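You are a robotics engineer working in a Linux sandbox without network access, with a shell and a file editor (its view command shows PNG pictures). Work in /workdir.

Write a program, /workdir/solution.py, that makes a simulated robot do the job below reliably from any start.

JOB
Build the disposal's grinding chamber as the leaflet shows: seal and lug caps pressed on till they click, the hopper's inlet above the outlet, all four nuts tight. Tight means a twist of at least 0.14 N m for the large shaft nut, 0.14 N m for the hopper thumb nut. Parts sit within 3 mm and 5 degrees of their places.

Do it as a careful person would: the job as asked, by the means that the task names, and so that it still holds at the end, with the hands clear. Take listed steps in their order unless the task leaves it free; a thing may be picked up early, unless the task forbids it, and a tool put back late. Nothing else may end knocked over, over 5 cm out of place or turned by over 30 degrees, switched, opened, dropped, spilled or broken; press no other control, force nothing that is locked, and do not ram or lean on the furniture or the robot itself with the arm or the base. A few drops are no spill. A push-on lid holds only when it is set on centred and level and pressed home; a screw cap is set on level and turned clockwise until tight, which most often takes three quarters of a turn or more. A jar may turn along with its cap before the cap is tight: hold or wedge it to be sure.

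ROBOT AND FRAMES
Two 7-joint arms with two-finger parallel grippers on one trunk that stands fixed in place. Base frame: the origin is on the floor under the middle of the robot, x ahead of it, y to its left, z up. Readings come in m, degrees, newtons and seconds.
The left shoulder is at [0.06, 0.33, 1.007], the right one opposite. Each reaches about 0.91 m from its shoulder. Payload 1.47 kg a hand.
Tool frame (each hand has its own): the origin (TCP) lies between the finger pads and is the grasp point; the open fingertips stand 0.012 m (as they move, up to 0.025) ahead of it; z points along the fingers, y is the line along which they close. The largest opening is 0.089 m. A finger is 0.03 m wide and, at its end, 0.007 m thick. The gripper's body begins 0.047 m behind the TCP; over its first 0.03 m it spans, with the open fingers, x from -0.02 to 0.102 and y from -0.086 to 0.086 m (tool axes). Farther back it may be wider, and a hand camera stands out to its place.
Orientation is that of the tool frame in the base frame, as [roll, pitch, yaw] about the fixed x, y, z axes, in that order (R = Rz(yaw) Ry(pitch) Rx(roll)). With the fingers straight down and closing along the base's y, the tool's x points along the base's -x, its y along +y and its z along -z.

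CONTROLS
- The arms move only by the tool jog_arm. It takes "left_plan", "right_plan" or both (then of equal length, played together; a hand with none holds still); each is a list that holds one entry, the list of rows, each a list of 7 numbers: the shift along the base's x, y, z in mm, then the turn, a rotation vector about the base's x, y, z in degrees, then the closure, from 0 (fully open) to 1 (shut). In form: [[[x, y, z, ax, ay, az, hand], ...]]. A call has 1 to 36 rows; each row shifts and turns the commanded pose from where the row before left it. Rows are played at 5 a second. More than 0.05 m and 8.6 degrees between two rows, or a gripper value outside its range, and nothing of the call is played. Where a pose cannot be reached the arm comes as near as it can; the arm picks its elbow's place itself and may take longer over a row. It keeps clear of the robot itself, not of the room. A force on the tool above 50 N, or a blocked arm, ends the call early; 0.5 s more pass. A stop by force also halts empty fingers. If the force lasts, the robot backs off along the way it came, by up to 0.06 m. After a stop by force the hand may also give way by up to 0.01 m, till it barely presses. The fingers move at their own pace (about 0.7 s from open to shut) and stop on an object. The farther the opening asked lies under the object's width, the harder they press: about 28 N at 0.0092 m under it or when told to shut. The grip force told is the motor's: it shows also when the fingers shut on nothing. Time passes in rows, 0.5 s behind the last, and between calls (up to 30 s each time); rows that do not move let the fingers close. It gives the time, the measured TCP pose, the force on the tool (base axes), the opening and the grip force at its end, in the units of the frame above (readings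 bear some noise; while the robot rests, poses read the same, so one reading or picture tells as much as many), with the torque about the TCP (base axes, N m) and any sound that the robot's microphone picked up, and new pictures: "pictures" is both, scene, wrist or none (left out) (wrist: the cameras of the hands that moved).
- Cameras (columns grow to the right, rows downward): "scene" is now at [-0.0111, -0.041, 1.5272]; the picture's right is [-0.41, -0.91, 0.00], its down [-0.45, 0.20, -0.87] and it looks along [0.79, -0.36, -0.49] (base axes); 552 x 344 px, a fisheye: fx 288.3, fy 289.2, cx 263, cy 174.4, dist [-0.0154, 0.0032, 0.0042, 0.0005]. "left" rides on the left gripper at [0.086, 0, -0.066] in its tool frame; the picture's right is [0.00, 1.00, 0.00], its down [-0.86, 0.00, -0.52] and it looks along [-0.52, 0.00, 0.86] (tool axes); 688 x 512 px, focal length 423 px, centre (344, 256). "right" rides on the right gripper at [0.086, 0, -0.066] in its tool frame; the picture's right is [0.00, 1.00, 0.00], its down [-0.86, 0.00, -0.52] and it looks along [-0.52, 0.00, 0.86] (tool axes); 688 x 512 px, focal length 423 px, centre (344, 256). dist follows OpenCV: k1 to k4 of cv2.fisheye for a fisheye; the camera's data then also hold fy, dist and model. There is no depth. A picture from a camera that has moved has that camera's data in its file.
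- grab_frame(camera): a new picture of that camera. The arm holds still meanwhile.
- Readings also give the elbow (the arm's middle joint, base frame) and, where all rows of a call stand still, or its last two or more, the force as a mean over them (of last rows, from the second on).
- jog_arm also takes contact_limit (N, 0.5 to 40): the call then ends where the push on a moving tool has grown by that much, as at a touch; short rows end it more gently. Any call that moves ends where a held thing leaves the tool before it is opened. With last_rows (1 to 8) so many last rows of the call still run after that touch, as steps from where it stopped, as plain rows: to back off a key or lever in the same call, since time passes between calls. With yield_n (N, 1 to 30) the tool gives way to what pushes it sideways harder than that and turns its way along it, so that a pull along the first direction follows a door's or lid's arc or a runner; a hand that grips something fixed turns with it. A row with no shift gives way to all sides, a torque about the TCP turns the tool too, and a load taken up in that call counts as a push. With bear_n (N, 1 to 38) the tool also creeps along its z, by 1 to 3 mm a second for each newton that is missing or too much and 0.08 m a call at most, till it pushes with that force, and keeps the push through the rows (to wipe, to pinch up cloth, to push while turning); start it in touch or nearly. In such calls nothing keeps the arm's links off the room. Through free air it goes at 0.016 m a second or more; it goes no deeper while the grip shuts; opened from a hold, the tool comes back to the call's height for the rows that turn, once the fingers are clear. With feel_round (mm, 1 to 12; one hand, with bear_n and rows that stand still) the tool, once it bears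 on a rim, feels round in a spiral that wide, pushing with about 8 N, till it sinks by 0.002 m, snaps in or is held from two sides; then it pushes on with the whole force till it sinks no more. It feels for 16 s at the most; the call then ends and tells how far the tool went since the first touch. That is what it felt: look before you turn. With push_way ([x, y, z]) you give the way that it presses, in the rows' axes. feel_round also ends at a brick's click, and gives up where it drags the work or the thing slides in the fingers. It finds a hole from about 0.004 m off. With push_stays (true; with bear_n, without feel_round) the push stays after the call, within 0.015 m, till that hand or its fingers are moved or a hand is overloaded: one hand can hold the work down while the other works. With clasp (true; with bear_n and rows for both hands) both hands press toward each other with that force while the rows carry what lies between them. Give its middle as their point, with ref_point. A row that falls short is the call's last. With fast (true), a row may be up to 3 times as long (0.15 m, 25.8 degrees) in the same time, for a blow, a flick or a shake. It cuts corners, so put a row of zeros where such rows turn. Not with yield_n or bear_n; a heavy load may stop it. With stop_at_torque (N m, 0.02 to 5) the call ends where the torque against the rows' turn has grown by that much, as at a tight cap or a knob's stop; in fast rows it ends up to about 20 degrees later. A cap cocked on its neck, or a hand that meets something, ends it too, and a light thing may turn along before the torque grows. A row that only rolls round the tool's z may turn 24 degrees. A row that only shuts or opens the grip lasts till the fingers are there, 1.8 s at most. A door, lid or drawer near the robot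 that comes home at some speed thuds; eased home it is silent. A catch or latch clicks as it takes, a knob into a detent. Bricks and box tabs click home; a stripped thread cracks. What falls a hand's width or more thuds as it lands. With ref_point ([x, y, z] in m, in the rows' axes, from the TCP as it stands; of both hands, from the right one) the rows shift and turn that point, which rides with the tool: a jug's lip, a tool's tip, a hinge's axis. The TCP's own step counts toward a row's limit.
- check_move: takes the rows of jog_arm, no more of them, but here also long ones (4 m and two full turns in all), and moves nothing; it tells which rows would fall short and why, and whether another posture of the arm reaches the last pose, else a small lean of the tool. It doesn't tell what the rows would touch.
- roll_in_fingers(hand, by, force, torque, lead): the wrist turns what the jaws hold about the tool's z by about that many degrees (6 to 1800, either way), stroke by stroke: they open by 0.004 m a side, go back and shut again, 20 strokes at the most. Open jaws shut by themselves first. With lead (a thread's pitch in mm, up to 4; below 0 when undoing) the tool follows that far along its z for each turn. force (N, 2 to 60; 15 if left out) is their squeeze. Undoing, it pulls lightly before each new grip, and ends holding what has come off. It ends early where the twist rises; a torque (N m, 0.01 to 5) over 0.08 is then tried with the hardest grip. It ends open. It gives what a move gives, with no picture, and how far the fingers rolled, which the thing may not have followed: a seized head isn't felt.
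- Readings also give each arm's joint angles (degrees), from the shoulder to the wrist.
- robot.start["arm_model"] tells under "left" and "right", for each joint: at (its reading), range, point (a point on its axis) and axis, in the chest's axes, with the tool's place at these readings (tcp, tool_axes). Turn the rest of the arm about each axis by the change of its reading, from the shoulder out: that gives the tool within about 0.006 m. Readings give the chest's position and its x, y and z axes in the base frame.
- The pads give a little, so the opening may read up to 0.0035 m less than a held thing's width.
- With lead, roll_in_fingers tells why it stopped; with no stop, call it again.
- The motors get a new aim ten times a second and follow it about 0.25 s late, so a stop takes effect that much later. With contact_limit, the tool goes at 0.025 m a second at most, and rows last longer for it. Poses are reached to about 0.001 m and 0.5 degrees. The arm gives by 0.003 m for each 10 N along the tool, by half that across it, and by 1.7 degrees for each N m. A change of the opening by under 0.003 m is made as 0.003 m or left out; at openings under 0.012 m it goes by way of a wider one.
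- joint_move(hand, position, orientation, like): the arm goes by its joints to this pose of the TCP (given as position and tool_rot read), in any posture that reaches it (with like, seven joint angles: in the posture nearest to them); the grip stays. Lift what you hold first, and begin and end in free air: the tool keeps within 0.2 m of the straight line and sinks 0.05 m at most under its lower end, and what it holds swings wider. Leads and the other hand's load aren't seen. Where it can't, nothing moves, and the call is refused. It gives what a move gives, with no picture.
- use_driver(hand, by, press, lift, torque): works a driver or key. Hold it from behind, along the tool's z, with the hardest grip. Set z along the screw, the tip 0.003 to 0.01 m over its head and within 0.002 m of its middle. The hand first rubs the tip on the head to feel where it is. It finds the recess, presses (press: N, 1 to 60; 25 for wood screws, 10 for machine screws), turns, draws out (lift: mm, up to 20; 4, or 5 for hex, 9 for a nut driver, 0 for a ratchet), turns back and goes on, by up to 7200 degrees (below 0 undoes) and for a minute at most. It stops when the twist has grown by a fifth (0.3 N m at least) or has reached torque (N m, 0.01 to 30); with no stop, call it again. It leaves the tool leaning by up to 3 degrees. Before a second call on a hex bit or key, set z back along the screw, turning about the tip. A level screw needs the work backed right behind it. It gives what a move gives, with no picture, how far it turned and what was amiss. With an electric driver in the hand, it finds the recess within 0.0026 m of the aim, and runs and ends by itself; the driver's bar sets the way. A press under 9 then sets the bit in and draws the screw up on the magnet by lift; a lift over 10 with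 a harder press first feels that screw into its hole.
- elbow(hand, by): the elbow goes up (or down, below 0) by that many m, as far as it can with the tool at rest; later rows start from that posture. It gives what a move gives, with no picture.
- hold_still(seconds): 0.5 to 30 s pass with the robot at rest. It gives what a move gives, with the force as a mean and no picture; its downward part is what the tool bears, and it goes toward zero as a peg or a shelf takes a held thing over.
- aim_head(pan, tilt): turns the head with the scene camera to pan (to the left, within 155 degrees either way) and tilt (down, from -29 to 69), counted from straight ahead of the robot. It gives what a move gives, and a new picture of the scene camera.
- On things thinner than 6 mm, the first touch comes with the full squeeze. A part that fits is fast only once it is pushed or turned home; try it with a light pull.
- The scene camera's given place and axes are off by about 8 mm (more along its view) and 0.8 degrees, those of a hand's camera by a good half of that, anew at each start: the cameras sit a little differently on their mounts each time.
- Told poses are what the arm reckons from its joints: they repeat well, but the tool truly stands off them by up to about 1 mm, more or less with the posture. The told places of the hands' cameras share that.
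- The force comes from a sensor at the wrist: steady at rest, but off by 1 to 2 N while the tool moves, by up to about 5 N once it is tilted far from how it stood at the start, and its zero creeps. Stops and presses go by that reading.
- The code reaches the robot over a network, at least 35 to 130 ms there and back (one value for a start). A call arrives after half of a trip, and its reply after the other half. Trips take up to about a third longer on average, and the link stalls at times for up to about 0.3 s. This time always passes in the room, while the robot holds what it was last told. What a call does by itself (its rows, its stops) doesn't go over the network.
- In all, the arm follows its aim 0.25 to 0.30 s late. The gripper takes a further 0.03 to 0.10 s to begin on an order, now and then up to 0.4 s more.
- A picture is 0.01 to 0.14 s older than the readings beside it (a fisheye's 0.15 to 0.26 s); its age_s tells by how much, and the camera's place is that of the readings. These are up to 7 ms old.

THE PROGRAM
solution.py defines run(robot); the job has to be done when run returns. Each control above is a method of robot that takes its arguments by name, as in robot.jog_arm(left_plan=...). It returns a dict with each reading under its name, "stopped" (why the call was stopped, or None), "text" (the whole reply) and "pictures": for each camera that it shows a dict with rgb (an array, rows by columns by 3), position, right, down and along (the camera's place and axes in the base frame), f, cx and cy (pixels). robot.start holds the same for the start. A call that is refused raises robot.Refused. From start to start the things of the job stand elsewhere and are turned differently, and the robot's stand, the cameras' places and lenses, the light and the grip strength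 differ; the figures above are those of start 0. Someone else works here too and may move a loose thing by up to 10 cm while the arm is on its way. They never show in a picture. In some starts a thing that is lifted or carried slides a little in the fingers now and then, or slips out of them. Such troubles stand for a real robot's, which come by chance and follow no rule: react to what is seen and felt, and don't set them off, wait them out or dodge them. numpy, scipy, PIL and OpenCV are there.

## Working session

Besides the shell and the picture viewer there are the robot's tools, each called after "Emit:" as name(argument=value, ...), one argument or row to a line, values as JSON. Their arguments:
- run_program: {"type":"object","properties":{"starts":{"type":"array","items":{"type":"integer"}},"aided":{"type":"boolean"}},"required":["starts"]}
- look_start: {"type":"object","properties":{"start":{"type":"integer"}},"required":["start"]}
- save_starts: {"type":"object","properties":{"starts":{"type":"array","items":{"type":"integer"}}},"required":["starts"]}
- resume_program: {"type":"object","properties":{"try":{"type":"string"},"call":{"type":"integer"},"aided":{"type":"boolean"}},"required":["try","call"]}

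Start 0 reads:
clock: 0.0
left_position: [0.3913, -0.0114, 1.1213]
left_tool_rot: [-180.0, 0.0, -180.0]
left_force: [0.0, 0.0, 0.0]
left_moment: [0.0, 0.0, 0.0]
left_opening: 0.0889
left_finger_force: 0.1
left_joint angles: [39.7, 0.6, 6.2, 90.9, -0.1, 88.6, -134.1]
left_elbow: [0.099, 0.2901, 1.299]
right_position: [0.4377, -0.4669, 1.0566]
right_tool_rot: [-180.0, 0.1, -179.9]
right_force: [0.0, 0.0, 0.0]
right_moment: [0.0, 0.0, 0.0]
right_opening: 0.0889
right_finger_force: 0.1
right_joint angles: [-71.0, -21.8, 42.6, 117.4, 14.8, 79.2, 146.7]
right_elbow: [0.07, -0.2499, 1.2931]
chest position: [-0.0, -0.0, 1.0071]
chest axes: [[1.0, 0.0004, 0.0], [-0.0004, 1.0, 0.0], [0.0, 0.0, 1.0]]
head pan, tilt: [-24.2, 29.6]
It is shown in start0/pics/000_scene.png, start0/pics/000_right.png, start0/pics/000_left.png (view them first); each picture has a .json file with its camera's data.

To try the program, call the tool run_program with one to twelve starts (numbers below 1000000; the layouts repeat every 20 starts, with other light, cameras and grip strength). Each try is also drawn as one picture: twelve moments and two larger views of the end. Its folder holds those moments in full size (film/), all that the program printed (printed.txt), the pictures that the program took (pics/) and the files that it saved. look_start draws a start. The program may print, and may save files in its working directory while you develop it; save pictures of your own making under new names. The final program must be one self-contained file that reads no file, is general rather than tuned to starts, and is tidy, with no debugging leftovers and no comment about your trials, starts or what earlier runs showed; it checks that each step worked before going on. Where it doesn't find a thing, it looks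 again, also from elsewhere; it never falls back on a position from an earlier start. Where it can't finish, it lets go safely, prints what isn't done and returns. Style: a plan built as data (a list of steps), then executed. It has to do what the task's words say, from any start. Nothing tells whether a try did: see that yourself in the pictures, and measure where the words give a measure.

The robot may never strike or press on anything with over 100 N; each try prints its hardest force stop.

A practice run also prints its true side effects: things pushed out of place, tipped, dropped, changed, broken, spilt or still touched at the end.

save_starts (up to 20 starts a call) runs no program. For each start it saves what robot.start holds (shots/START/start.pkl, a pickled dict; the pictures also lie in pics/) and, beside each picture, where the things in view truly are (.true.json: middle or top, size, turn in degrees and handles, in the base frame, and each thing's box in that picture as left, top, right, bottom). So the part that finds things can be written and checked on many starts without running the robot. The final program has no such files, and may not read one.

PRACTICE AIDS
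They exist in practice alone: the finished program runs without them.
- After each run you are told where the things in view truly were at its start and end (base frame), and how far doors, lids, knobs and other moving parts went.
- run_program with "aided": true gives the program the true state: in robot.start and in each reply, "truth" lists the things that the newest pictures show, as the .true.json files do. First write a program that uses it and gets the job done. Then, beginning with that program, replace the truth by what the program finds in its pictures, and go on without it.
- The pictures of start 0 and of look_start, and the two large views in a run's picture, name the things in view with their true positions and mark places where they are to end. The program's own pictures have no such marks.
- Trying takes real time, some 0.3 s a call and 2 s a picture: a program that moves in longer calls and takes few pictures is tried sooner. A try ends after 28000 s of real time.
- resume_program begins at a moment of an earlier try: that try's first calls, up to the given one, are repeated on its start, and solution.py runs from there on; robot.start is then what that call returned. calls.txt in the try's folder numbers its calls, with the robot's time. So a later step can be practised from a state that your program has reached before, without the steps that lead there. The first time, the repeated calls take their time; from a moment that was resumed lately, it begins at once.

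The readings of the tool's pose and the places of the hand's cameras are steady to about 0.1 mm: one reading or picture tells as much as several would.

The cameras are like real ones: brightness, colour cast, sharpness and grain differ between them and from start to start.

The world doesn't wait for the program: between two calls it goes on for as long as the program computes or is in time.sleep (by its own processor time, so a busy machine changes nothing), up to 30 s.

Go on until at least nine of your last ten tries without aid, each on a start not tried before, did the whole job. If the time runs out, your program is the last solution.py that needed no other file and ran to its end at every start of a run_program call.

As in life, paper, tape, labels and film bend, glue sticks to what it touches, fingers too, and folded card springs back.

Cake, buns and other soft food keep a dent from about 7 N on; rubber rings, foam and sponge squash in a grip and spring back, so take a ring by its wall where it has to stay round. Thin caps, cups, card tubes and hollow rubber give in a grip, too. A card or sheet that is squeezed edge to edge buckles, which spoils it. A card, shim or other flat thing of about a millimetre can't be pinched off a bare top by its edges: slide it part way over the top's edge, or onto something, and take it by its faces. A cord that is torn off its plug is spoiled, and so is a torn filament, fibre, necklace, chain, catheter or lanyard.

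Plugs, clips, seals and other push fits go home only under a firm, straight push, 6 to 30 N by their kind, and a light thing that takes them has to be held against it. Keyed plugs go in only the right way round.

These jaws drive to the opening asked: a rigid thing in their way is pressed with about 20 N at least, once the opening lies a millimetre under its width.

```bash
cd /workdir; ls -laR . | head -50; cat start0/pics/*.json; nproc; free -g; python3 -c "import sys, cv2, scipy, numpy; print(sys.version, cv2.__version__, scipy.__version__, numpy.__version__)"; pip list 2>/dev/null
```

```text
.:
total 16
drwxr-xr-x  4 agent agent 4096 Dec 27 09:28 .
drwxr-xr-x 22 root  root  4096 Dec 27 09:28 ..
drwxr-xr-x  2 agent agent 4096 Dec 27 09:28 pics
drwxr-xr-x  3 agent agent 4096 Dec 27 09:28 start0

./pics:
total 8
drwxr-xr-x 2 agent agent 4096 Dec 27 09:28 .
drwxr-xr-x 4 agent agent 4096 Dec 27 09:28 ..

./start0:
total 12
drwxr-xr-x 3 agent agent 4096 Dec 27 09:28 .
drwxr-xr-x 4 agent agent 4096 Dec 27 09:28 ..
drwxr-xr-x 2 agent agent 4096 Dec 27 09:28 pics

./start0/pics:
total 1224
drwxr-xr-x 2 agent agent   4096 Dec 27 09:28 .
drwxr-xr-x 3 agent agent   4096 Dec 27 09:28 ..
-rw-r--r-- 1 agent agent    195 Jan  1  1970 000_left.json
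-rw-r--r-- 1 agent agent 519278 Jan  1  1970 000_left.png
-rw-r--r-- 1 agent agent    196 Jan  1  1970 000_right.json
-rw-r--r-- 1 agent agent 468905 Jan  1  1970 000_right.png
-rw-r--r-- 1 agent agent    275 Jan  1  1970 000_scene.json
-rw-r--r-- 1 agent agent 238086 Jan  1  1970 000_scene.png
{"position": [0.3047, -0.011, 1.1882], "right": [-0.0008, 1.0, 0.0003], "down": [0.8552, 0.0006, 0.5184], "along": [0.5184, 0.0006, -0.8552], "f": 423.0, "cx": 344.0, "cy": 256.0, "age_s": 0.026}{"position": [0.3515, -0.467, 1.1225], "right": [-0.0014, 1.0, -0.0006], "down": [0.8545, 0.0015, 0.5194], "along": [0.5194, 0.0002, -0.8545], "f": 423.0, "cx": 344.0, "cy": 256.0, "age_s": 0.035}{"position": [-0.0111, -0.041, 1.5272], "right": [-0.4101, -0.912, 0.0], "down": [-0.4499, 0.2023, -0.8699], "along": [0.7934, -0.3567, -0.4933], "f": 288.3, "cx": 263.0, "cy": 174.4, "fy": 289.2, "dist": [-0.0154, 0.0032, 0.0042, 0.0005], "model": "fisheye", "age_s": 0.185}2
               total        used        free      shared  buff/cache   available
Mem:               3           0           3           0           0           3
Swap:              0           0           0
3.13.15 (main, Aug  5 2026, 12:25:43) [GCC 15.3.0] 4.12.0 1.16.1 2.3.5
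```

View /workdir/start0/pics/000_scene.png

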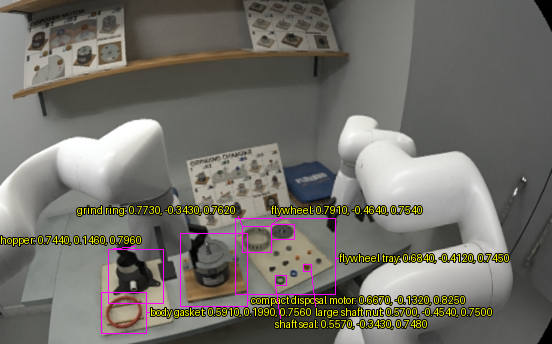

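View /workdir/start0/pics/000_right.png

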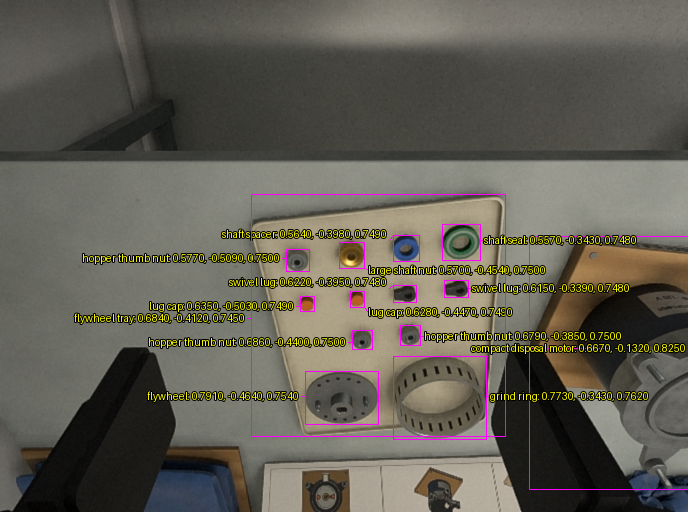

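View /workdir/start0/pics/000_left.png

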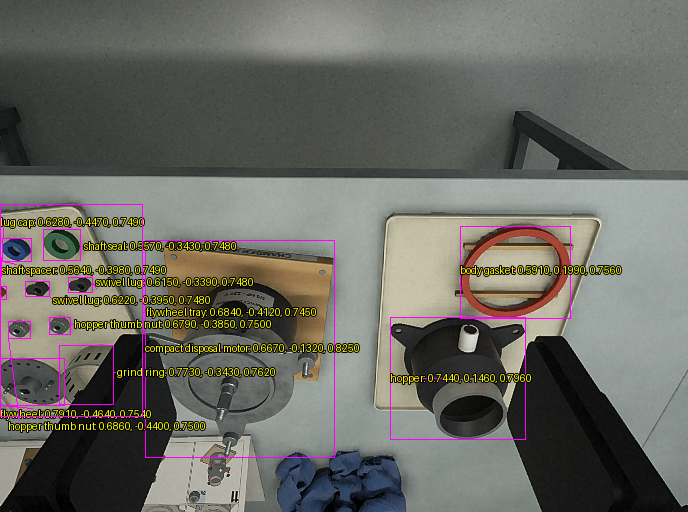

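Emit:
save_starts(
  starts=[0,1,2,3,4,5,6,7,8,9,10,11,12,13,14,15,16,17,18,19],
)

```text
shots/0: start.pkl, pics/000_scene.true.json, pics/000_right.true.json, pics/000_left.true.json
shots/1: start.pkl, pics/000_scene.true.json, pics/000_right.true.json, pics/000_left.true.json
shots/2: start.pkl, pics/000_scene.true.json, pics/000_right.true.json, pics/000_left.true.json
shots/3: start.pkl, pics/000_scene.true.json, pics/000_right.true.json, pics/000_left.true.json
shots/4: start.pkl, pics/000_scene.true.json, pics/000_right.true.json, pics/000_left.true.json
shots/5: start.pkl, pics/000_scene.true.json, pics/000_right.true.json, pics/000_left.true.json
shots/6: start.pkl, pics/000_scene.true.json, pics/000_right.true.json, pics/000_left.true.json
shots/7: start.pkl, pics/000_scene.true.json, pics/000_right.true.json, pics/000_left.true.json
shots/8: start.pkl, pics/000_scene.true.json, pics/000_right.true.json, pics/000_left.true.json
shots/9: start.pkl, pics/000_scene.true.json, pics/000_right.true.json, pics/000_left.true.json
shots/10: start.pkl, pics/000_scene.true.json, pics/000_right.true.json, pics/000_left.true.json
shots/11: start.pkl, pics/000_scene.true.json, pics/000_right.true.json, pics/000_left.true.json
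shots/12: start.pkl, pics/000_scene.true.json, pics/000_right.true.json, pics/000_left.true.json
shots/13: start.pkl, pics/000_scene.true.json, pics/000_right.true.json, pics/000_left.true.json
shots/14: start.pkl, pics/000_scene.true.json, pics/000_right.true.json, pics/000_left.true.json
shots/15: start.pkl, pics/000_scene.true.json, pics/000_right.true.json, pics/000_left.true.json
shots/16: start.pkl, pics/000_scene.true.json, pics/000_right.true.json, pics/000_left.true.json
shots/17: start.pkl, pics/000_scene.true.json, pics/000_right.true.json, pics/000_left.true.json
shots/18: start.pkl, pics/000_scene.true.json, pics/000_right.true.json, pics/000_left.true.json
shots/19: start.pkl, pics/000_scene.true.json, pics/000_right.true.json, pics/000_left.true.json
```

```bash
cd /workdir; ls shots/0 shots/0/pics; cat shots/0/pics/000_scene.true.json; echo; cat shots/0/pics/000_right.true.json; echo; python3 -c "
import pickle
s=pickle.load(open('shots/0/start.pkl','rb'))
for k,v in s.items():
    if k=='pictures':
        for c,p in v.items(): print(c,{a:(b if a!='rgb' else b.shape) for a,b in p.items()})
    else: print(k,':',v)
"
```

```text
shots/0:
pics
start.pkl

shots/0/pics:
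000_left.json
000_left.png
000_left.true.json
000_right.json
000_right.png
000_right.true.json
000_scene.json
000_scene.png
000_scene.true.json
{"time_s": 0.0, "things": [{"name": "compact disposal motor", "centre": [0.667, -0.132, 0.825], "size": [0.2, 0.203, 0.171], "yaw": -97.0, "tilt": 0, "foot_top_z": [0.74, 0.911], "box": [180, 233, 247, 306]}, {"name": "shaft spacer", "centre": [0.564, -0.398, 0.749], "size": [0.026, 0.025, 0.01], "yaw": -83.0, "tilt": 0, "foot_top_z": [0.744, 0.754]}, {"name": "flywheel", "centre": [0.791, -0.464, 0.754], "size": [0.094, 0.094, 0.02], "yaw": -83.0, "tilt": 0, "foot_top_z": [0.744, 0.764], "box": [271, 224, 294, 239]}, {"name": "swivel lug", "centre": [0.615, -0.339, 0.748], "size": [0.024, 0.017, 0.009], "yaw": -83.0, "tilt": 0, "foot_top_z": [0.744, 0.753]}, {"name": "swivel lug", "centre": [0.622, -0.395, 0.748], "size": [0.024, 0.017, 0.009], "yaw": -83.0, "tilt": 0, "foot_top_z": [0.744, 0.753]}, {"name": "grind ring", "centre": [0.773, -0.343, 0.762], "size": [0.108, 0.108, 0.036], "yaw": -83.0, "tilt": 0, "foot_top_z": [0.744, 0.78], "box": [242, 226, 271, 252]}, {"name": "body gasket", "centre": [0.591, 0.199, 0.756], "size": [0.128, 0.128, 0.008], "yaw": -90.0, "tilt": 0, "foot_top_z": [0.752, 0.76], "box": [101, 292, 146, 333]}, {"name": "hopper", "centre": [0.744, 0.146, 0.796], "size": [0.183, 0.188, 0.105], "yaw": -90.0, "tilt": 0, "foot_top_z": [0.744, 0.849], "box": [108, 249, 163, 303]}, {"name": "shaft seal", "centre": [0.557, -0.343, 0.748], "size": [0.036, 0.034, 0.009], "yaw": -83.0, "tilt": 0, "foot_top_z": [0.744, 0.753], "box": [275, 275, 286, 285]}, {"name": "large shaft nut", "centre": [0.57, -0.454, 0.75], "size": [0.026, 0.025, 0.012], "yaw": -83.0, "tilt": 0, "foot_top_z": [0.744, 0.756], "box": [303, 264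, 311, 271]}, {"name": "lug cap", "centre": [0.628, -0.447, 0.749], "size": [0.015, 0.015, 0.01], "yaw": -83.0, "tilt": 0, "foot_top_z": [0.744, 0.754]}, {"name": "lug cap", "centre": [0.635, -0.503, 0.749], "size": [0.015, 0.015, 0.01], "yaw": -83.0, "tilt": 0, "foot_top_z": [0.744, 0.754]}, {"name": "hopper thumb nut", "centre": [0.577, -0.509, 0.75], "size": [0.022, 0.021, 0.012], "yaw": -83.0, "tilt": 0, "foot_top_z": [0.744, 0.756]}, {"name": "hopper thumb nut", "centre": [0.679, -0.385, 0.75], "size": [0.022, 0.021, 0.012], "yaw": -83.0, "tilt": 0, "foot_top_z": [0.744, 0.756]}, {"name": "hopper thumb nut", "centre": [0.686, -0.44, 0.75], "size": [0.022, 0.021, 0.012], "yaw": -83.0, "tilt": 0, "foot_top_z": [0.744, 0.756]}, {"name": "flywheel tray", "centre": [0.684, -0.412, 0.745], "size": [0.25, 0.33, 0.011], "yaw": -83.0, "tilt": 0, "foot_top_z": [0.74, 0.751], "box": [235, 218, 335, 294]}]}
{"time_s": 0.0, "things": [{"name": "compact disposal motor", "centre": [0.667, -0.132, 0.825], "size": [0.2, 0.203, 0.171], "yaw": -97.0, "tilt": 0, "foot_top_z": [0.74, 0.911], "box": [529, 236, 688, 489]}, {"name": "shaft spacer", "centre": [0.564, -0.398, 0.749], "size": [0.026, 0.025, 0.01], "yaw": -83.0, "tilt": 0, "foot_top_z": [0.744, 0.754], "box": [393, 235, 419, 261]}, {"name": "flywheel", "centre": [0.791, -0.464, 0.754], "size": [0.094, 0.094, 0.02], "yaw": -83.0, "tilt": 0, "foot_top_z": [0.744, 0.764], "box": [305, 371, 378, 424]}, {"name": "swivel lug", "centre": [0.615, -0.339, 0.748], "size": [0.024, 0.017, 0.009], "yaw": -83.0, "tilt": 0, "foot_top_z": [0.744, 0.753], "box": [444, 280, 468, 297]}, {"name": "swivel lug", "centre": [0.622, -0.395, 0.748], "size": [0.024, 0.017, 0.009], "yaw": -83.0, "tilt": 0, "foot_top_z": [0.744, 0.753], "box": [393, 285,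 416, 302]}, {"name": "grind ring", "centre": [0.773, -0.343, 0.762], "size": [0.108, 0.108, 0.036], "yaw": -83.0, "tilt": 0, "foot_top_z": [0.744, 0.78], "box": [393, 356, 486, 439]}, {"name": "body gasket", "centre": [0.591, 0.199, 0.756], "size": [0.128, 0.128, 0.008], "yaw": -90.0, "tilt": 0, "foot_top_z": [0.752, 0.76]}, {"name": "hopper", "centre": [0.744, 0.146, 0.796], "size": [0.183, 0.188, 0.105], "yaw": -90.0, "tilt": 0, "foot_top_z": [0.744, 0.849]}, {"name": "shaft seal", "centre": [0.557, -0.343, 0.748], "size": [0.036, 0.034, 0.009], "yaw": -83.0, "tilt": 0, "foot_top_z": [0.744, 0.753], "box": [442, 224, 480, 260]}, {"name": "large shaft nut", "centre": [0.57, -0.454, 0.75], "size": [0.026, 0.025, 0.012], "yaw": -83.0, "tilt": 0, "foot_top_z": [0.744, 0.756], "box": [339, 242, 364, 268]}, {"name": "lug cap", "centre": [0.628, -0.447, 0.749], "size": [0.015, 0.015, 0.01], "yaw": -83.0, "tilt": 0, "foot_top_z": [0.744, 0.754], "box": [350, 291, 364, 307]}, {"name": "lug cap", "centre": [0.635, -0.503, 0.749], "size": [0.015, 0.015, 0.01], "yaw": -83.0, "tilt": 0, "foot_top_z": [0.744, 0.754], "box": [300, 296, 314, 311]}, {"name": "hopper thumb nut", "centre": [0.577, -0.509, 0.75], "size": [0.022, 0.021, 0.012], "yaw": -83.0, "tilt": 0, "foot_top_z": [0.744, 0.756], "box": [286, 249, 309, 271]}, {"name": "hopper thumb nut", "centre": [0.679, -0.385, 0.75], "size": [0.022, 0.021, 0.012], "yaw": -83.0, "tilt": 0, "foot_top_z": [0.744, 0.756], "box": [400, 325, 420, 345]}, {"name": "hopper thumb nut", "centre": [0.686, -0.44, 0.75], "size": [0.022, 0.021, 0.012], "yaw": -83.0, "tilt": 0, "foot_top_z": [0.744, 0.756], "box": [352, 330, 372, 349]}, {"name": "flywheel tray", "centre": [0.684, -0.412, 0.745], "size": [0.25, 0.33, 0.011], "yaw": -83.0, "tilt": 0,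 "foot_top_z": [0.74, 0.751], "box": [251, 194, 505, 436]}]}
stopped : None
text : clock: 0.0
left_position: [0.3913, -0.0114, 1.1213]
left_tool_rot: [-180.0, 0.0, -180.0]
left_force: [0.0, 0.0, 0.0]
left_moment: [0.0, 0.0, 0.0]
left_opening: 0.0889
left_finger_force: 0.1
left_joint angles: [39.7, 0.6, 6.2, 90.9, -0.1, 88.6, -134.1]
left_elbow: [0.099, 0.2901, 1.299]
right_position: [0.4377, -0.4669, 1.0566]
right_tool_rot: [-180.0, 0.1, -179.9]
right_force: [0.0, 0.0, 0.0]
right_moment: [0.0, 0.0, 0.0]
right_opening: 0.0889
right_finger_force: 0.1
right_joint angles: [-71.0, -21.8, 42.6, 117.4, 14.8, 79.2, 146.7]
right_elbow: [0.07, -0.2499, 1.2931]
chest position: [-0.0, -0.0, 1.0071]
chest axes: [[1.0, 0.0004, 0.0], [-0.0004, 1.0, 0.0], [0.0, 0.0, 1.0]]
head pan, tilt: [-24.2, 29.6]
clock : 0.0
left_position : [0.3913, -0.0114, 1.1213]
left_tool_rot : [-180.0, 0.0, -180.0]
left_force : [0.0, 0.0, 0.0]
left_moment : [0.0, 0.0, 0.0]
left_opening : 0.0889
left_finger_force : 0.1
left_joint angles : [39.7, 0.6, 6.2, 90.9, -0.1, 88.6, -134.1]
left_elbow : [0.099, 0.2901, 1.299]
right_position : [0.4377, -0.4669, 1.0566]
right_tool_rot : [-180.0, 0.1, -179.9]
right_force : [0.0, 0.0, 0.0]
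right_moment : [0.0, 0.0, 0.0]
right_opening : 0.0889
right_finger_force : 0.1
right_joint angles : [-71.0, -21.8, 42.6, 117.4, 14.8, 79.2, 146.7]
right_elbow : [0.07, -0.2499, 1.2931]
chest position : [-0.0, -0.0, 1.0071]
chest axes : [[1.0, 0.0004, 0.0], [-0.0004, 1.0, 0.0], [0.0, 0.0, 1.0]]
head pan, tilt : [-24.2, 29.6]
scene {'position': array([-0.0111, -0.041 ,  1.5272]), 'right': array([-0.4101, -0.912 ,  0.    ]), 'down': array([-0.4499,  0.2023, -0.8699]), 'along': array([ 0.7934, -0.3567, -0.4933]), 'f': 288.3, 'cx': 263.0, 'cy': 174.4, 'fy': 289.2, 'dist': array([-0.0154,  0.0032,  0.0042,  0.0005]), 'model': 'fisheye', 'age_s': 0.185, 'rgb': (344, 552, 3)}
right {'position': array([ 0.3515, -0.467 ,  1.1225]), 'right': array([-1.4e-03,  1.0e+00, -6.0e-04]), 'down': array([0.8545, 0.0015, 0.5194]), 'along': array([ 5.194e-01,  2.000e-04, -8.545e-01]), 'f': 423.0, 'cx': 344.0, 'cy': 256.0, 'age_s': 0.035, 'rgb': (512, 688, 3)}
left {'position': array([ 0.3047, -0.011 ,  1.1882]), 'right': array([-8.e-04,  1.e+00,  3.e-04]), 'down': array([8.552e-01, 6.000e-04, 5.184e-01]), 'along': array([ 5.184e-01,  6.000e-04, -8.552e-01]), 'f': 423.0, 'cx': 344.0, 'cy': 256.0, 'age_s': 0.026, 'rgb': (512, 688, 3)}
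arm_model : {'left': {'at': [39.71, 0.61, 6.21, 90.88, -0.09, 88.56, -134.07], 'range': [[-175.0, 175.0], [-116.0, 118.0], [-175.0, 175.0], [-3.0, 181.0], [-175.0, 175.0], [-95.0, 178.0], [-175.0, 175.0]], 'point': [[0.06, 0.33, 0.0], [0.06, 0.33, 0.0], [0.0624, 0.328, 0.293], [0.0989, 0.2903, 0.2924], [0.3386, 0.0429, 0.361], [0.3386, 0.0429, 0.361], [0.3914, -0.0116, 0.2639]], 'axis': [[0.0, 0.0, -1.0], [0.639, 0.7692, 0.0], [-0.0082, 0.0068, -0.9999], [0.7184, 0.6956, -0.0012], [-0.6954, 0.7182, 0.026], [0.7184, 0.6956, 0.0003], [0.0003, -0.0008, 1.0]], 'slides': [False, False, False, False, False, False, False], 'tcp': [0.3913, -0.0115, 0.1142], 'tool_axes': [[-1.0, 0.0, 0.0003], [0.0, 1.0, 0.0008], [-0.0003, 0.0008, -1.0]]}, 'right': {'at': [-70.97, -21.76, 42.61, 117.44, 14.84, 79.24, 146.68], 'range': [[-175.0, 175.0], [-116.0, 118.0], [-175.0, 175.0], [-3.0, 181.0], [-175.0, 175.0], [-95.0, 178.0], [-175.0, 175.0]], 'point': [[0.06, -0.33, 0.0], [0.06, -0.33, 0.0], [0.0246, -0.2273, 0.2721], [0.0699, -0.2496, 0.2864], [0.3738, -0.4253, 0.2964], [0.3738, -0.4253, 0.2964], [0.4374, -0.467, 0.1995]], 'axis': [[0.0, 0.0, 1.0], [0.9453, 0.3261, 0.0], [-0.1209, 0.3505, 0.9287], [0.4907, 0.8344, -0.251], [0.8215, -0.539, -0.1859], [0.5487, 0.836, 0.0006], [0.001, 0.0001, -1.0]], 'slides': [False, False, False, False, False, False, False], 'tcp': [0.4376, -0.467, 0.0497], 'tool_axes': [[-1.0, -0.0008, -0.001], [-0.0008, 1.0, 0.0001], [0.001, 0.0001, -1.0]]}}
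```

```bash
cd /workdir; python3 -c "
import json,pickle,glob
for i in range(20):
    s=pickle.load(open(f'shots/{i}/start.pkl','rb'))
    print('==',i,s['left_position'],s['right_position'],s['left_tool_rot'],s['right_tool_rot'],s['head pan, tilt'], s['chest position'], s['chest axes'][0])
    T={}
    for f in glob.glob(f'shots/{i}/pics/*.true.json'):
        for t in json.load(open(f))['things']:
            T[(t['name'],tuple(t['centre']))]=t
    for k in sorted(T):
        if k[0] in ('compact disposal motor','hopper','flywheel tray','body gasket') or i<3: print('   ',k,T[k]['yaw'],T[k]['size'],T[k]['foot_top_z'])
"
python3 -c "
from PIL import Image
im=Image.new('RGB',(552*3,344*4))
for i in range(12):
    im.paste(Image.open(f'/workdir/shots/{i}/pics/000_scene.png'),((i%3)*552,(i//3)*344))
im.save('/tmp/m.png')"
```

```text
== 0 [0.3913, -0.0114, 1.1213] [0.4377, -0.4669, 1.0566] [-180.0, 0.0, -180.0] [-180.0, 0.1, -179.9] [-24.2, 29.6] [-0.0, -0.0, 1.0071] [1.0, 0.0004, 0.0]
    ('body gasket', (0.591, 0.199, 0.756)) -90.0 [0.128, 0.128, 0.008] [0.752, 0.76]
    ('compact disposal motor', (0.667, -0.132, 0.825)) -97.0 [0.2, 0.203, 0.171] [0.74, 0.911]
    ('flywheel', (0.791, -0.464, 0.754)) -83.0 [0.094, 0.094, 0.02] [0.744, 0.764]
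    ('flywheel tray', (0.684, -0.412, 0.745)) -83.0 [0.25, 0.33, 0.011] [0.74, 0.751]
    ('grind ring', (0.773, -0.343, 0.762)) -83.0 [0.108, 0.108, 0.036] [0.744, 0.78]
    ('hopper', (0.744, 0.146, 0.796)) -90.0 [0.183, 0.188, 0.105] [0.744, 0.849]
    ('hopper thumb nut', (0.577, -0.509, 0.75)) -83.0 [0.022, 0.021, 0.012] [0.744, 0.756]
    ('hopper thumb nut', (0.679, -0.385, 0.75)) -83.0 [0.022, 0.021, 0.012] [0.744, 0.756]
    ('hopper thumb nut', (0.686, -0.44, 0.75)) -83.0 [0.022, 0.021, 0.012] [0.744, 0.756]
    ('large shaft nut', (0.57, -0.454, 0.75)) -83.0 [0.026, 0.025, 0.012] [0.744, 0.756]
    ('lug cap', (0.628, -0.447, 0.749)) -83.0 [0.015, 0.015, 0.01] [0.744, 0.754]
    ('lug cap', (0.635, -0.503, 0.749)) -83.0 [0.015, 0.015, 0.01] [0.744, 0.754]
    ('shaft seal', (0.557, -0.343, 0.748)) -83.0 [0.036, 0.034, 0.009] [0.744, 0.753]
    ('shaft spacer', (0.564, -0.398, 0.749)) -83.0 [0.026, 0.025, 0.01] [0.744, 0.754]
    ('swivel lug', (0.615, -0.339, 0.748)) -83.0 [0.024, 0.017, 0.009] [0.744, 0.753]
    ('swivel lug', (0.622, -0.395, 0.748)) -83.0 [0.024, 0.017, 0.009] [0.744, 0.753]
== 1 [0.4621, 0.025, 1.089] [0.4005, -0.3457, 1.0489] [-180.0, 0.0, 180.0] [-180.0, 0.1, -179.9] [3.9, 59.3] [-0.0001, 0.0001, 1.0071] [1.0, 0.0004, 0.0]
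    ('body gasket', (0.375, 0.305, 0.756)) -92.0 [0.128, 0.128, 0.008] [0.752, 0.76]
    ('compact disposal motor', (0.447, -0.023, 0.825)) -93.0 [0.2, 0.203, 0.171] [0.74, 0.911]
    ('flywheel', (0.506, -0.374, 0.754)) -90.0 [0.094, 0.094, 0.02] [0.744, 0.764]
    ('flywheel tray', (0.406, -0.31, 0.745)) -90.0 [0.25, 0.33, 0.011] [0.74, 0.751]
    ('grind ring', (0.503, -0.252, 0.762)) -90.0 [0.108, 0.108, 0.036] [0.744, 0.78]
    ('hopper', (0.525, 0.247, 0.796)) -92.0 [0.183, 0.188, 0.105] [0.744, 0.849]
    ('hopper thumb nut', (0.288, -0.393, 0.75)) -90.0 [0.022, 0.021, 0.012] [0.744, 0.756]
    ('hopper thumb nut', (0.404, -0.338, 0.75)) -90.0 [0.022, 0.021, 0.012] [0.744, 0.756]
    ('hopper thumb nut', (0.404, -0.282, 0.75)) -90.0 [0.022, 0.021, 0.012] [0.744, 0.756]
    ('large shaft nut', (0.288, -0.337, 0.75)) -90.0 [0.026, 0.025, 0.012] [0.744, 0.756]
    ('lug cap', (0.346, -0.394, 0.749)) -90.0 [0.015, 0.015, 0.01] [0.744, 0.754]
    ('lug cap', (0.346, -0.338, 0.749)) -90.0 [0.015, 0.015, 0.01] [0.744, 0.754]
    ('shaft seal', (0.289, -0.225, 0.748)) -90.0 [0.036, 0.034, 0.009] [0.744, 0.753]
    ('shaft spacer', (0.288, -0.281, 0.749)) -90.0 [0.026, 0.025, 0.01] [0.744, 0.754]
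    ('swivel lug', (0.346, -0.285, 0.748)) -90.0 [0.024, 0.017, 0.009] [0.744, 0.753]
    ('swivel lug', (0.347, -0.229, 0.748)) -90.0 [0.024, 0.017, 0.009] [0.744, 0.753]
== 2 [0.3815, 0.0896, 1.1024] [0.3716, -0.2762, 1.117] [180.0, 0.0, -179.9] [-180.0, -0.1, 180.0] [-10.2, 58.1] [0.0, -0.0, 1.0072] [1.0, 0.0004, 0.0]
    ('body gasket', (0.613, 0.294, 0.756)) -87.0 [0.128, 0.128, 0.008] [0.752, 0.76]
    ('compact disposal motor', (0.673, 0.006, 0.825)) -89.0 [0.2, 0.203, 0.171] [0.74, 0.911]
    ('flywheel', (0.786, -0.352, 0.754)) -84.0 [0.094, 0.094, 0.02] [0.744, 0.764]
    ('grind ring', (0.769, -0.231, 0.762)) -84.0 [0.108, 0.108, 0.036] [0.744, 0.78]
    ('hopper', (0.768, 0.25, 0.796)) -87.0 [0.183, 0.188, 0.105] [0.744, 0.849]
    ('hopper thumb nut', (0.571, -0.395, 0.75)) -84.0 [0.022, 0.021, 0.012] [0.744, 0.756]
    ('hopper thumb nut', (0.675, -0.271, 0.75)) -84.0 [0.022, 0.021, 0.012] [0.744, 0.756]
    ('hopper thumb nut', (0.681, -0.327, 0.75)) -84.0 [0.022, 0.021, 0.012] [0.744, 0.756]
    ('large shaft nut', (0.565, -0.339, 0.75)) -84.0 [0.026, 0.025, 0.012] [0.744, 0.756]
    ('lug cap', (0.623, -0.333, 0.749)) -84.0 [0.015, 0.015, 0.01] [0.744, 0.754]
    ('lug cap', (0.629, -0.389, 0.749)) -84.0 [0.015, 0.015, 0.01] [0.744, 0.754]
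    ('shaft seal', (0.554, -0.228, 0.748)) -84.0 [0.036, 0.034, 0.009] [0.744, 0.753]
    ('shaft spacer', (0.559, -0.283, 0.749)) -84.0 [0.026, 0.025, 0.01] [0.744, 0.754]
    ('swivel lug', (0.612, -0.225, 0.748)) -84.0 [0.024, 0.017, 0.009] [0.744, 0.753]
    ('swivel lug', (0.617, -0.281, 0.748)) -84.0 [0.024, 0.017, 0.009] [0.744, 0.753]
== 3 [0.3829, 0.0833, 1.0605] [0.4259, -0.3509, 1.103] [179.9, -0.1, -180.0] [180.0, 0.0, 180.0] [-4.9, 55.4] [0.0001, 0.0, 1.0072] [1.0, 0.0, 0.0]
    ('body gasket', (0.642, 0.255, 0.756)) -96.0 [0.128, 0.128, 0.008] [0.752, 0.76]
    ('compact disposal motor', (0.679, -0.068, 0.825)) -95.0 [0.2, 0.203, 0.171] [0.74, 0.911]
    ('flywheel tray', (0.692, -0.353, 0.745)) -88.0 [0.25, 0.33, 0.011] [0.74, 0.751]
    ('hopper', (0.788, 0.187, 0.796)) -96.0 [0.183, 0.188, 0.105] [0.744, 0.849]
== 4 [0.3809, 0.0906, 1.1097] [0.3892, -0.2502, 1.0697] [180.0, 0.0, 180.0] [-180.0, 0.0, 180.0] [1.8, 45.2] [-0.0002, -0.0, 1.0069] [1.0, 0.0004, 0.0]
    ('body gasket', (0.66, 0.238, 0.756)) -93.0 [0.128, 0.128, 0.008] [0.752, 0.76]
    ('compact disposal motor', (0.673, -0.076, 0.825)) 103.0 [0.2, 0.203, 0.171] [0.74, 0.911]
    ('hopper', (0.81, 0.176, 0.796)) -93.0 [0.183, 0.188, 0.105] [0.744, 0.849]
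== 5 [0.4627, 0.0159, 1.0564] [0.3552, -0.2969, 1.1099] [-180.0, 0.0, -179.9] [180.0, 0.0, -179.9] [-10.5, 45.6] [-0.0002, -0.0001, 1.0069] [1.0, 0.0004, 0.0]
    ('body gasket', (0.621, 0.194, 0.756)) -94.0 [0.128, 0.128, 0.008] [0.752, 0.76]
    ('compact disposal motor', (0.618, -0.117, 0.825)) -8.0 [0.2, 0.203, 0.171] [0.74, 0.911]
    ('hopper', (0.769, 0.13, 0.796)) -94.0 [0.183, 0.188, 0.105] [0.744, 0.849]
== 6 [0.3896, -0.0463, 1.0728] [0.066, -0.6235, 1.0328] [180.0, 0.2, -180.0] [180.0, 0.0, -180.0] [-34.7, 51.6] [-0.0001, 0.0002, 1.007] [1.0, -0.0002, 0.0]
    ('body gasket', (0.713, -0.236, 0.756)) -127.0 [0.128, 0.128, 0.008] [0.752, 0.76]
    ('compact disposal motor', (0.519, -0.472, 0.825)) -54.0 [0.2, 0.203, 0.171] [0.74, 0.911]
    ('flywheel tray', (0.343, -0.674, 0.745)) -134.0 [0.25, 0.33, 0.011] [0.74, 0.751]
    ('hopper', (0.804, -0.37, 0.796)) -127.0 [0.183, 0.188, 0.105] [0.744, 0.849]
== 7 [0.4599, 0.0537, 1.043] [0.3537, -0.2985, 1.0987] [-179.9, 0.1, -179.8] [179.9, 0.0, -179.9] [-11.9, 56.6] [0.0001, 0.0001, 1.007] [1.0, 0.0004, 0.0]
    ('body gasket', (0.598, 0.184, 0.756)) -90.0 [0.128, 0.128, 0.008] [0.752, 0.76]
    ('compact disposal motor', (0.612, -0.135, 0.825)) 9.0 [0.2, 0.203, 0.171] [0.74, 0.911]
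    ('hopper', (0.751, 0.132, 0.796)) -90.0 [0.183, 0.188, 0.105] [0.744, 0.849]
== 8 [0.4623, 0.0209, 1.1088] [0.4335, -0.3261, 1.0966] [-179.9, 0.1, -180.0] [-179.9, 0.0, 179.9] [-6.9, 59.2] [0.0001, -0.0002, 1.0071] [1.0, 0.0, 0.0]
    ('body gasket', (0.359, 0.31, 0.756)) -97.0 [0.128, 0.128, 0.008] [0.752, 0.76]
    ('compact disposal motor', (0.454, -0.006, 0.825)) -92.0 [0.2, 0.203, 0.171] [0.74, 0.911]
    ('flywheel tray', (0.432, -0.325, 0.745)) -89.0 [0.25, 0.33, 0.011] [0.74, 0.751]
    ('hopper', (0.505, 0.24, 0.796)) -97.0 [0.183, 0.188, 0.105] [0.744, 0.849]
== 9 [0.4628, 0.0062, 1.0238] [0.46, -0.425, 1.0596] [179.9, -0.1, -179.8] [179.9, 0.0, 180.0] [-13.7, 55.8] [0.0002, 0.0002, 1.0071] [1.0, 0.0004, 0.0]
    ('body gasket', (0.645, 0.191, 0.756)) -89.0 [0.128, 0.128, 0.008] [0.752, 0.76]
    ('compact disposal motor', (0.733, -0.107, 0.825)) -85.0 [0.2, 0.203, 0.171] [0.74, 0.911]
    ('flywheel tray', (0.722, -0.427, 0.745)) -83.0 [0.25, 0.33, 0.011] [0.74, 0.751]
    ('hopper', (0.799, 0.142, 0.796)) -89.0 [0.183, 0.188, 0.105] [0.744, 0.849]
== 10 [0.3868, 0.0587, 1.0995] [0.3925, -0.2465, 1.0639] [180.0, 0.0, -180.0] [-179.9, 0.0, 180.0] [-14.5, 59.4] [0.0001, 0.0001, 1.0071] [1.0, 0.0004, 0.0]
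    ('body gasket', (0.62, 0.23, 0.756)) -85.0 [0.128, 0.128, 0.008] [0.752, 0.76]
    ('compact disposal motor', (0.688, -0.076, 0.825)) -96.0 [0.2, 0.203, 0.171] [0.74, 0.911]
    ('flywheel tray', (0.681, -0.341, 0.745)) -92.0 [0.25, 0.33, 0.011] [0.74, 0.751]
    ('hopper', (0.777, 0.19, 0.796)) -85.0 [0.183, 0.188, 0.105] [0.744, 0.849]
== 11 [0.4606, 0.0493, 1.0028] [0.4355, -0.3093, 1.0594] [180.0, 0.0, -179.8] [180.0, 0.0, -179.9] [-8.5, 56.8] [-0.0001, -0.0001, 1.007] [1.0, 0.0004, 0.0]
    ('body gasket', (0.594, 0.289, 0.756)) -88.0 [0.128, 0.128, 0.008] [0.752, 0.76]
    ('compact disposal motor', (0.663, -0.014, 0.825)) -107.0 [0.2, 0.203, 0.171] [0.74, 0.911]
    ('hopper', (0.748, 0.24, 0.796)) -88.0 [0.183, 0.188, 0.105] [0.744, 0.849]
== 12 [0.4596, 0.0558, 1.0034] [0.4412, -0.3008, 1.0258] [-179.9, 0.1, 180.0] [180.0, 0.0, -179.9] [12.8, 63.6] [-0.0, 0.0, 1.0071] [1.0, 0.0004, 0.0]
    ('body gasket', (0.65, 0.243, 0.756)) -85.0 [0.128, 0.128, 0.008] [0.752, 0.76]
    ('compact disposal motor', (0.687, -0.078, 0.825)) -12.0 [0.2, 0.203, 0.171] [0.74, 0.911]
    ('flywheel tray', (0.717, -0.353, 0.745)) -91.0 [0.25, 0.33, 0.011] [0.74, 0.751]
    ('hopper', (0.807, 0.203, 0.796)) -85.0 [0.183, 0.188, 0.105] [0.744, 0.849]
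== 13 [0.4872, 0.1244, 1.0262] [0.3468, -0.1817, 1.1321] [-180.0, 0.0, -179.9] [-180.0, 0.0, -180.0] [-5.0, 46.2] [0.0002, -0.0001, 1.0071] [1.0, 0.0004, 0.0]
    ('body gasket', (0.651, 0.294, 0.756)) -86.0 [0.128, 0.128, 0.008] [0.752, 0.76]
    ('compact disposal motor', (0.7, -0.02, 0.825)) 17.0 [0.2, 0.203, 0.171] [0.74, 0.911]
    ('hopper', (0.806, 0.251, 0.796)) -86.0 [0.183, 0.188, 0.105] [0.744, 0.849]
== 14 [0.4597, 0.0549, 1.0021] [0.4724, -0.345, 1.0355] [179.9, 0.0, 179.9] [-180.0, 0.1, -180.0] [3.1, 57.0] [-0.0002, -0.0001, 1.007] [1.0, 0.0, 0.0]
    ('body gasket', (0.614, 0.278, 0.756)) -81.0 [0.128, 0.128, 0.008] [0.752, 0.76]
    ('compact disposal motor', (0.716, -0.028, 0.825)) -167.0 [0.2, 0.203, 0.171] [0.74, 0.911]
    ('flywheel tray', (0.659, -0.298, 0.745)) -89.0 [0.25, 0.33, 0.011] [0.74, 0.751]
    ('hopper', (0.773, 0.251, 0.796)) -81.0 [0.183, 0.188, 0.105] [0.744, 0.849]
== 15 [0.3826, 0.0823, 1.1158] [0.4415, -0.3019, 1.0443] [180.0, 0.0, -179.9] [180.0, 0.0, -180.0] [-23.2, 35.4] [0.0, 0.0002, 1.007] [1.0, 0.0004, 0.0]
    ('body gasket', (0.595, 0.24, 0.756)) -90.0 [0.128, 0.128, 0.008] [0.752, 0.76]
    ('compact disposal motor', (0.677, -0.06, 0.825)) 8.0 [0.2, 0.203, 0.171] [0.74, 0.911]
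    ('flywheel tray', (0.666, -0.337, 0.745)) -93.0 [0.25, 0.33, 0.011] [0.74, 0.751]
    ('hopper', (0.748, 0.187, 0.796)) -90.0 [0.183, 0.188, 0.105] [0.744, 0.849]
== 16 [0.4908, 0.0177, 1.0405] [0.4941, -0.4459, 1.031] [179.9, 0.1, 180.0] [180.0, 0.0, -180.0] [19.8, 68.8] [-0.0001, -0.0001, 1.0071] [1.0, 0.0004, 0.0]
    ('body gasket', (0.365, 0.305, 0.756)) -93.0 [0.128, 0.128, 0.008] [0.752, 0.76]
    ('compact disposal motor', (0.433, -0.011, 0.825)) 75.0 [0.2, 0.203, 0.171] [0.74, 0.911]
    ('flywheel tray', (0.421, -0.328, 0.745)) -88.0 [0.25, 0.33, 0.011] [0.74, 0.751]
    ('hopper', (0.514, 0.244, 0.796)) -93.0 [0.183, 0.188, 0.105] [0.744, 0.849]
== 17 [0.3772, 0.1049, 1.1281] [0.383, -0.2597, 1.1131] [-180.0, 0.0, -179.9] [180.0, 0.0, -180.0] [6.2, 47.9] [-0.0001, -0.0001, 1.007] [1.0, 0.0004, 0.0]
    ('body gasket', (0.684, 0.271, 0.756)) -91.0 [0.128, 0.128, 0.008] [0.752, 0.76]
    ('compact disposal motor', (0.683, -0.034, 0.825)) 86.0 [0.2, 0.203, 0.171] [0.74, 0.911]
    ('hopper', (0.836, 0.216, 0.796)) -91.0 [0.183, 0.188, 0.105] [0.744, 0.849]
== 18 [0.4611, 0.0357, 1.0018] [0.4136, -0.3756, 1.0399] [180.0, 0.0, 179.9] [-180.0, 0.1, -180.0] [9.6, 58.0] [0.0, -0.0, 1.007] [1.0, 0.0, 0.0]
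    ('body gasket', (0.602, 0.174, 0.756)) -85.0 [0.128, 0.128, 0.008] [0.752, 0.76]
    ('compact disposal motor', (0.661, -0.132, 0.825)) -90.0 [0.2, 0.203, 0.171] [0.74, 0.911]
    ('hopper', (0.759, 0.134, 0.796)) -85.0 [0.183, 0.188, 0.105] [0.744, 0.849]
== 19 [0.3906, -0.022, 1.1112] [0.4417, -0.4314, 1.1296] [179.9, 0.1, -180.0] [-180.0, 0.0, -179.9] [0.5, 44.0] [0.0002, 0.0001, 1.0071] [1.0, 0.0004, 0.0]
    ('body gasket', (0.559, 0.188, 0.756)) -83.0 [0.128, 0.128, 0.008] [0.752, 0.76]
    ('compact disposal motor', (0.633, -0.129, 0.825)) -77.0 [0.2, 0.203, 0.171] [0.74, 0.911]
    ('flywheel tray', (0.619, -0.42, 0.745)) -92.0 [0.25, 0.33, 0.011] [0.74, 0.751]
    ('hopper', (0.717, 0.154, 0.796)) -83.0 [0.183, 0.188, 0.105] [0.744, 0.849]
```

View /tmp/m.png

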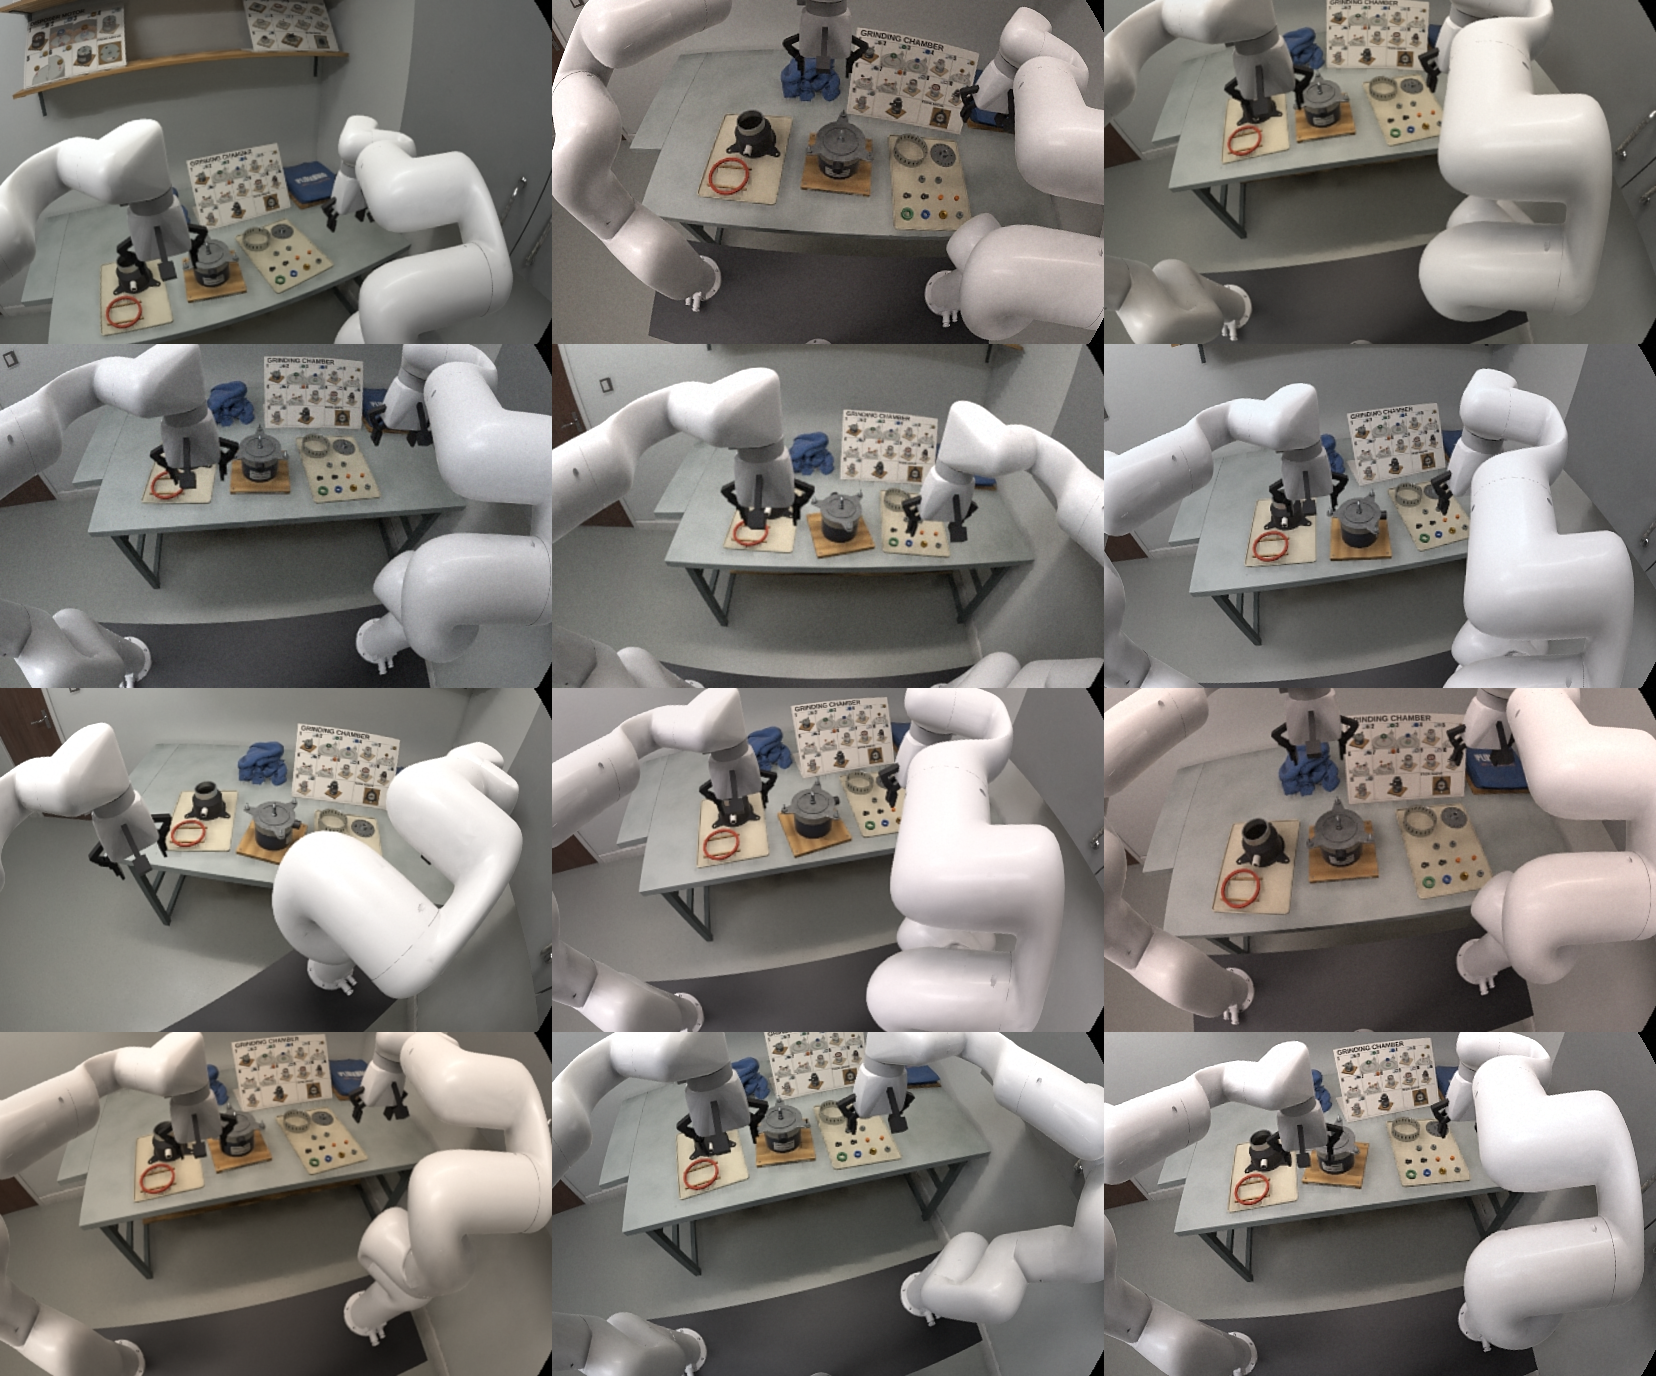

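```bash
mkdir -p /workdir/dev; cd /workdir; cat > dev/base.py <<'EOF'
import numpy as np, cv2, time, os, sys
from scipy.spatial.transform import Rotation as Rot

def rpy(r): return Rot.from_euler('xyz', r, degrees=True).as_matrix()
DOWN = np.diag([-1.0, 1.0, -1.0])
def Rz(a): return Rot.from_euler('z', a, degrees=True).as_matrix()
def Ry(a): return Rot.from_euler('y', a, degrees=True).as_matrix()
def Rx(a): return Rot.from_euler('x', a, degrees=True).as_matrix()
CAM_P = np.array([0.086, 0, -0.066])
CAM_A = np.array([-0.5185, 0, 0.855])

class B:
    def __init__(s, robot):
        s.r = robot; s.last = robot.start; s.grip = {'left': 0.0, 'right': 0.0}
    def pose(s, h):
        return np.array(s.last[h+'_position']), rpy(s.last[h+'_tool_rot'])
    def jog(s, h, rows, **kw):
        out = None
        for i in range(0, len(rows), 36):
            out = s.r.jog_arm(**{h+'_plan': [[[float(v) for v in r] for r in rows[i:i+36]]]}, **kw)
            s.last = out
            if out['stopped']:
                print('STOPPED', out['stopped']); break
        return out
    def goto(s, h, p, R=None, step=0.04, **kw):
        p0, R0 = s.pose(h)
        if R is None: R = R0
        d = np.array(p)-p0; rv = Rot.from_matrix(R@R0.T).as_rotvec(degrees=True)
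        n = max(1, int(np.ceil(max(np.linalg.norm(d)/step, np.linalg.norm(rv)/8))))
        return s.jog(h, [[*(d/n*1000), *(rv/n), s.grip[h]]]*n, **kw)
    def look(s, h, target, dist, R, name=None):
        cam = np.array(target)-R@CAM_A*dist
        s.goto(h, cam-R@CAM_P, R)
        o = s.r.grab_frame(camera=h)
        print(name, s.last[h+'_position'], s.last[h+'_tool_rot'])
        return o
EOF
cat dev/base.py > solution.py; cat >> solution.py <<'EOF'

def run(robot):
    print(os.getcwd(), os.listdir('.'), os.path.exists('/workdir/dev'))
    b = B(robot)
    o = robot.aim_head(pan=-20, tilt=45)
    print(o['text'])
    o = b.goto('left', [0.35, 0.3, 1.1])
    print(o['text']); print(o.keys())
    o = b.look('right', [0.68, -0.25, 0.86], 0.40, Ry(-30)@DOWN, 'leaf')
    print(o['text']); print(o.keys())
EOF
```

```text
(no output)
```

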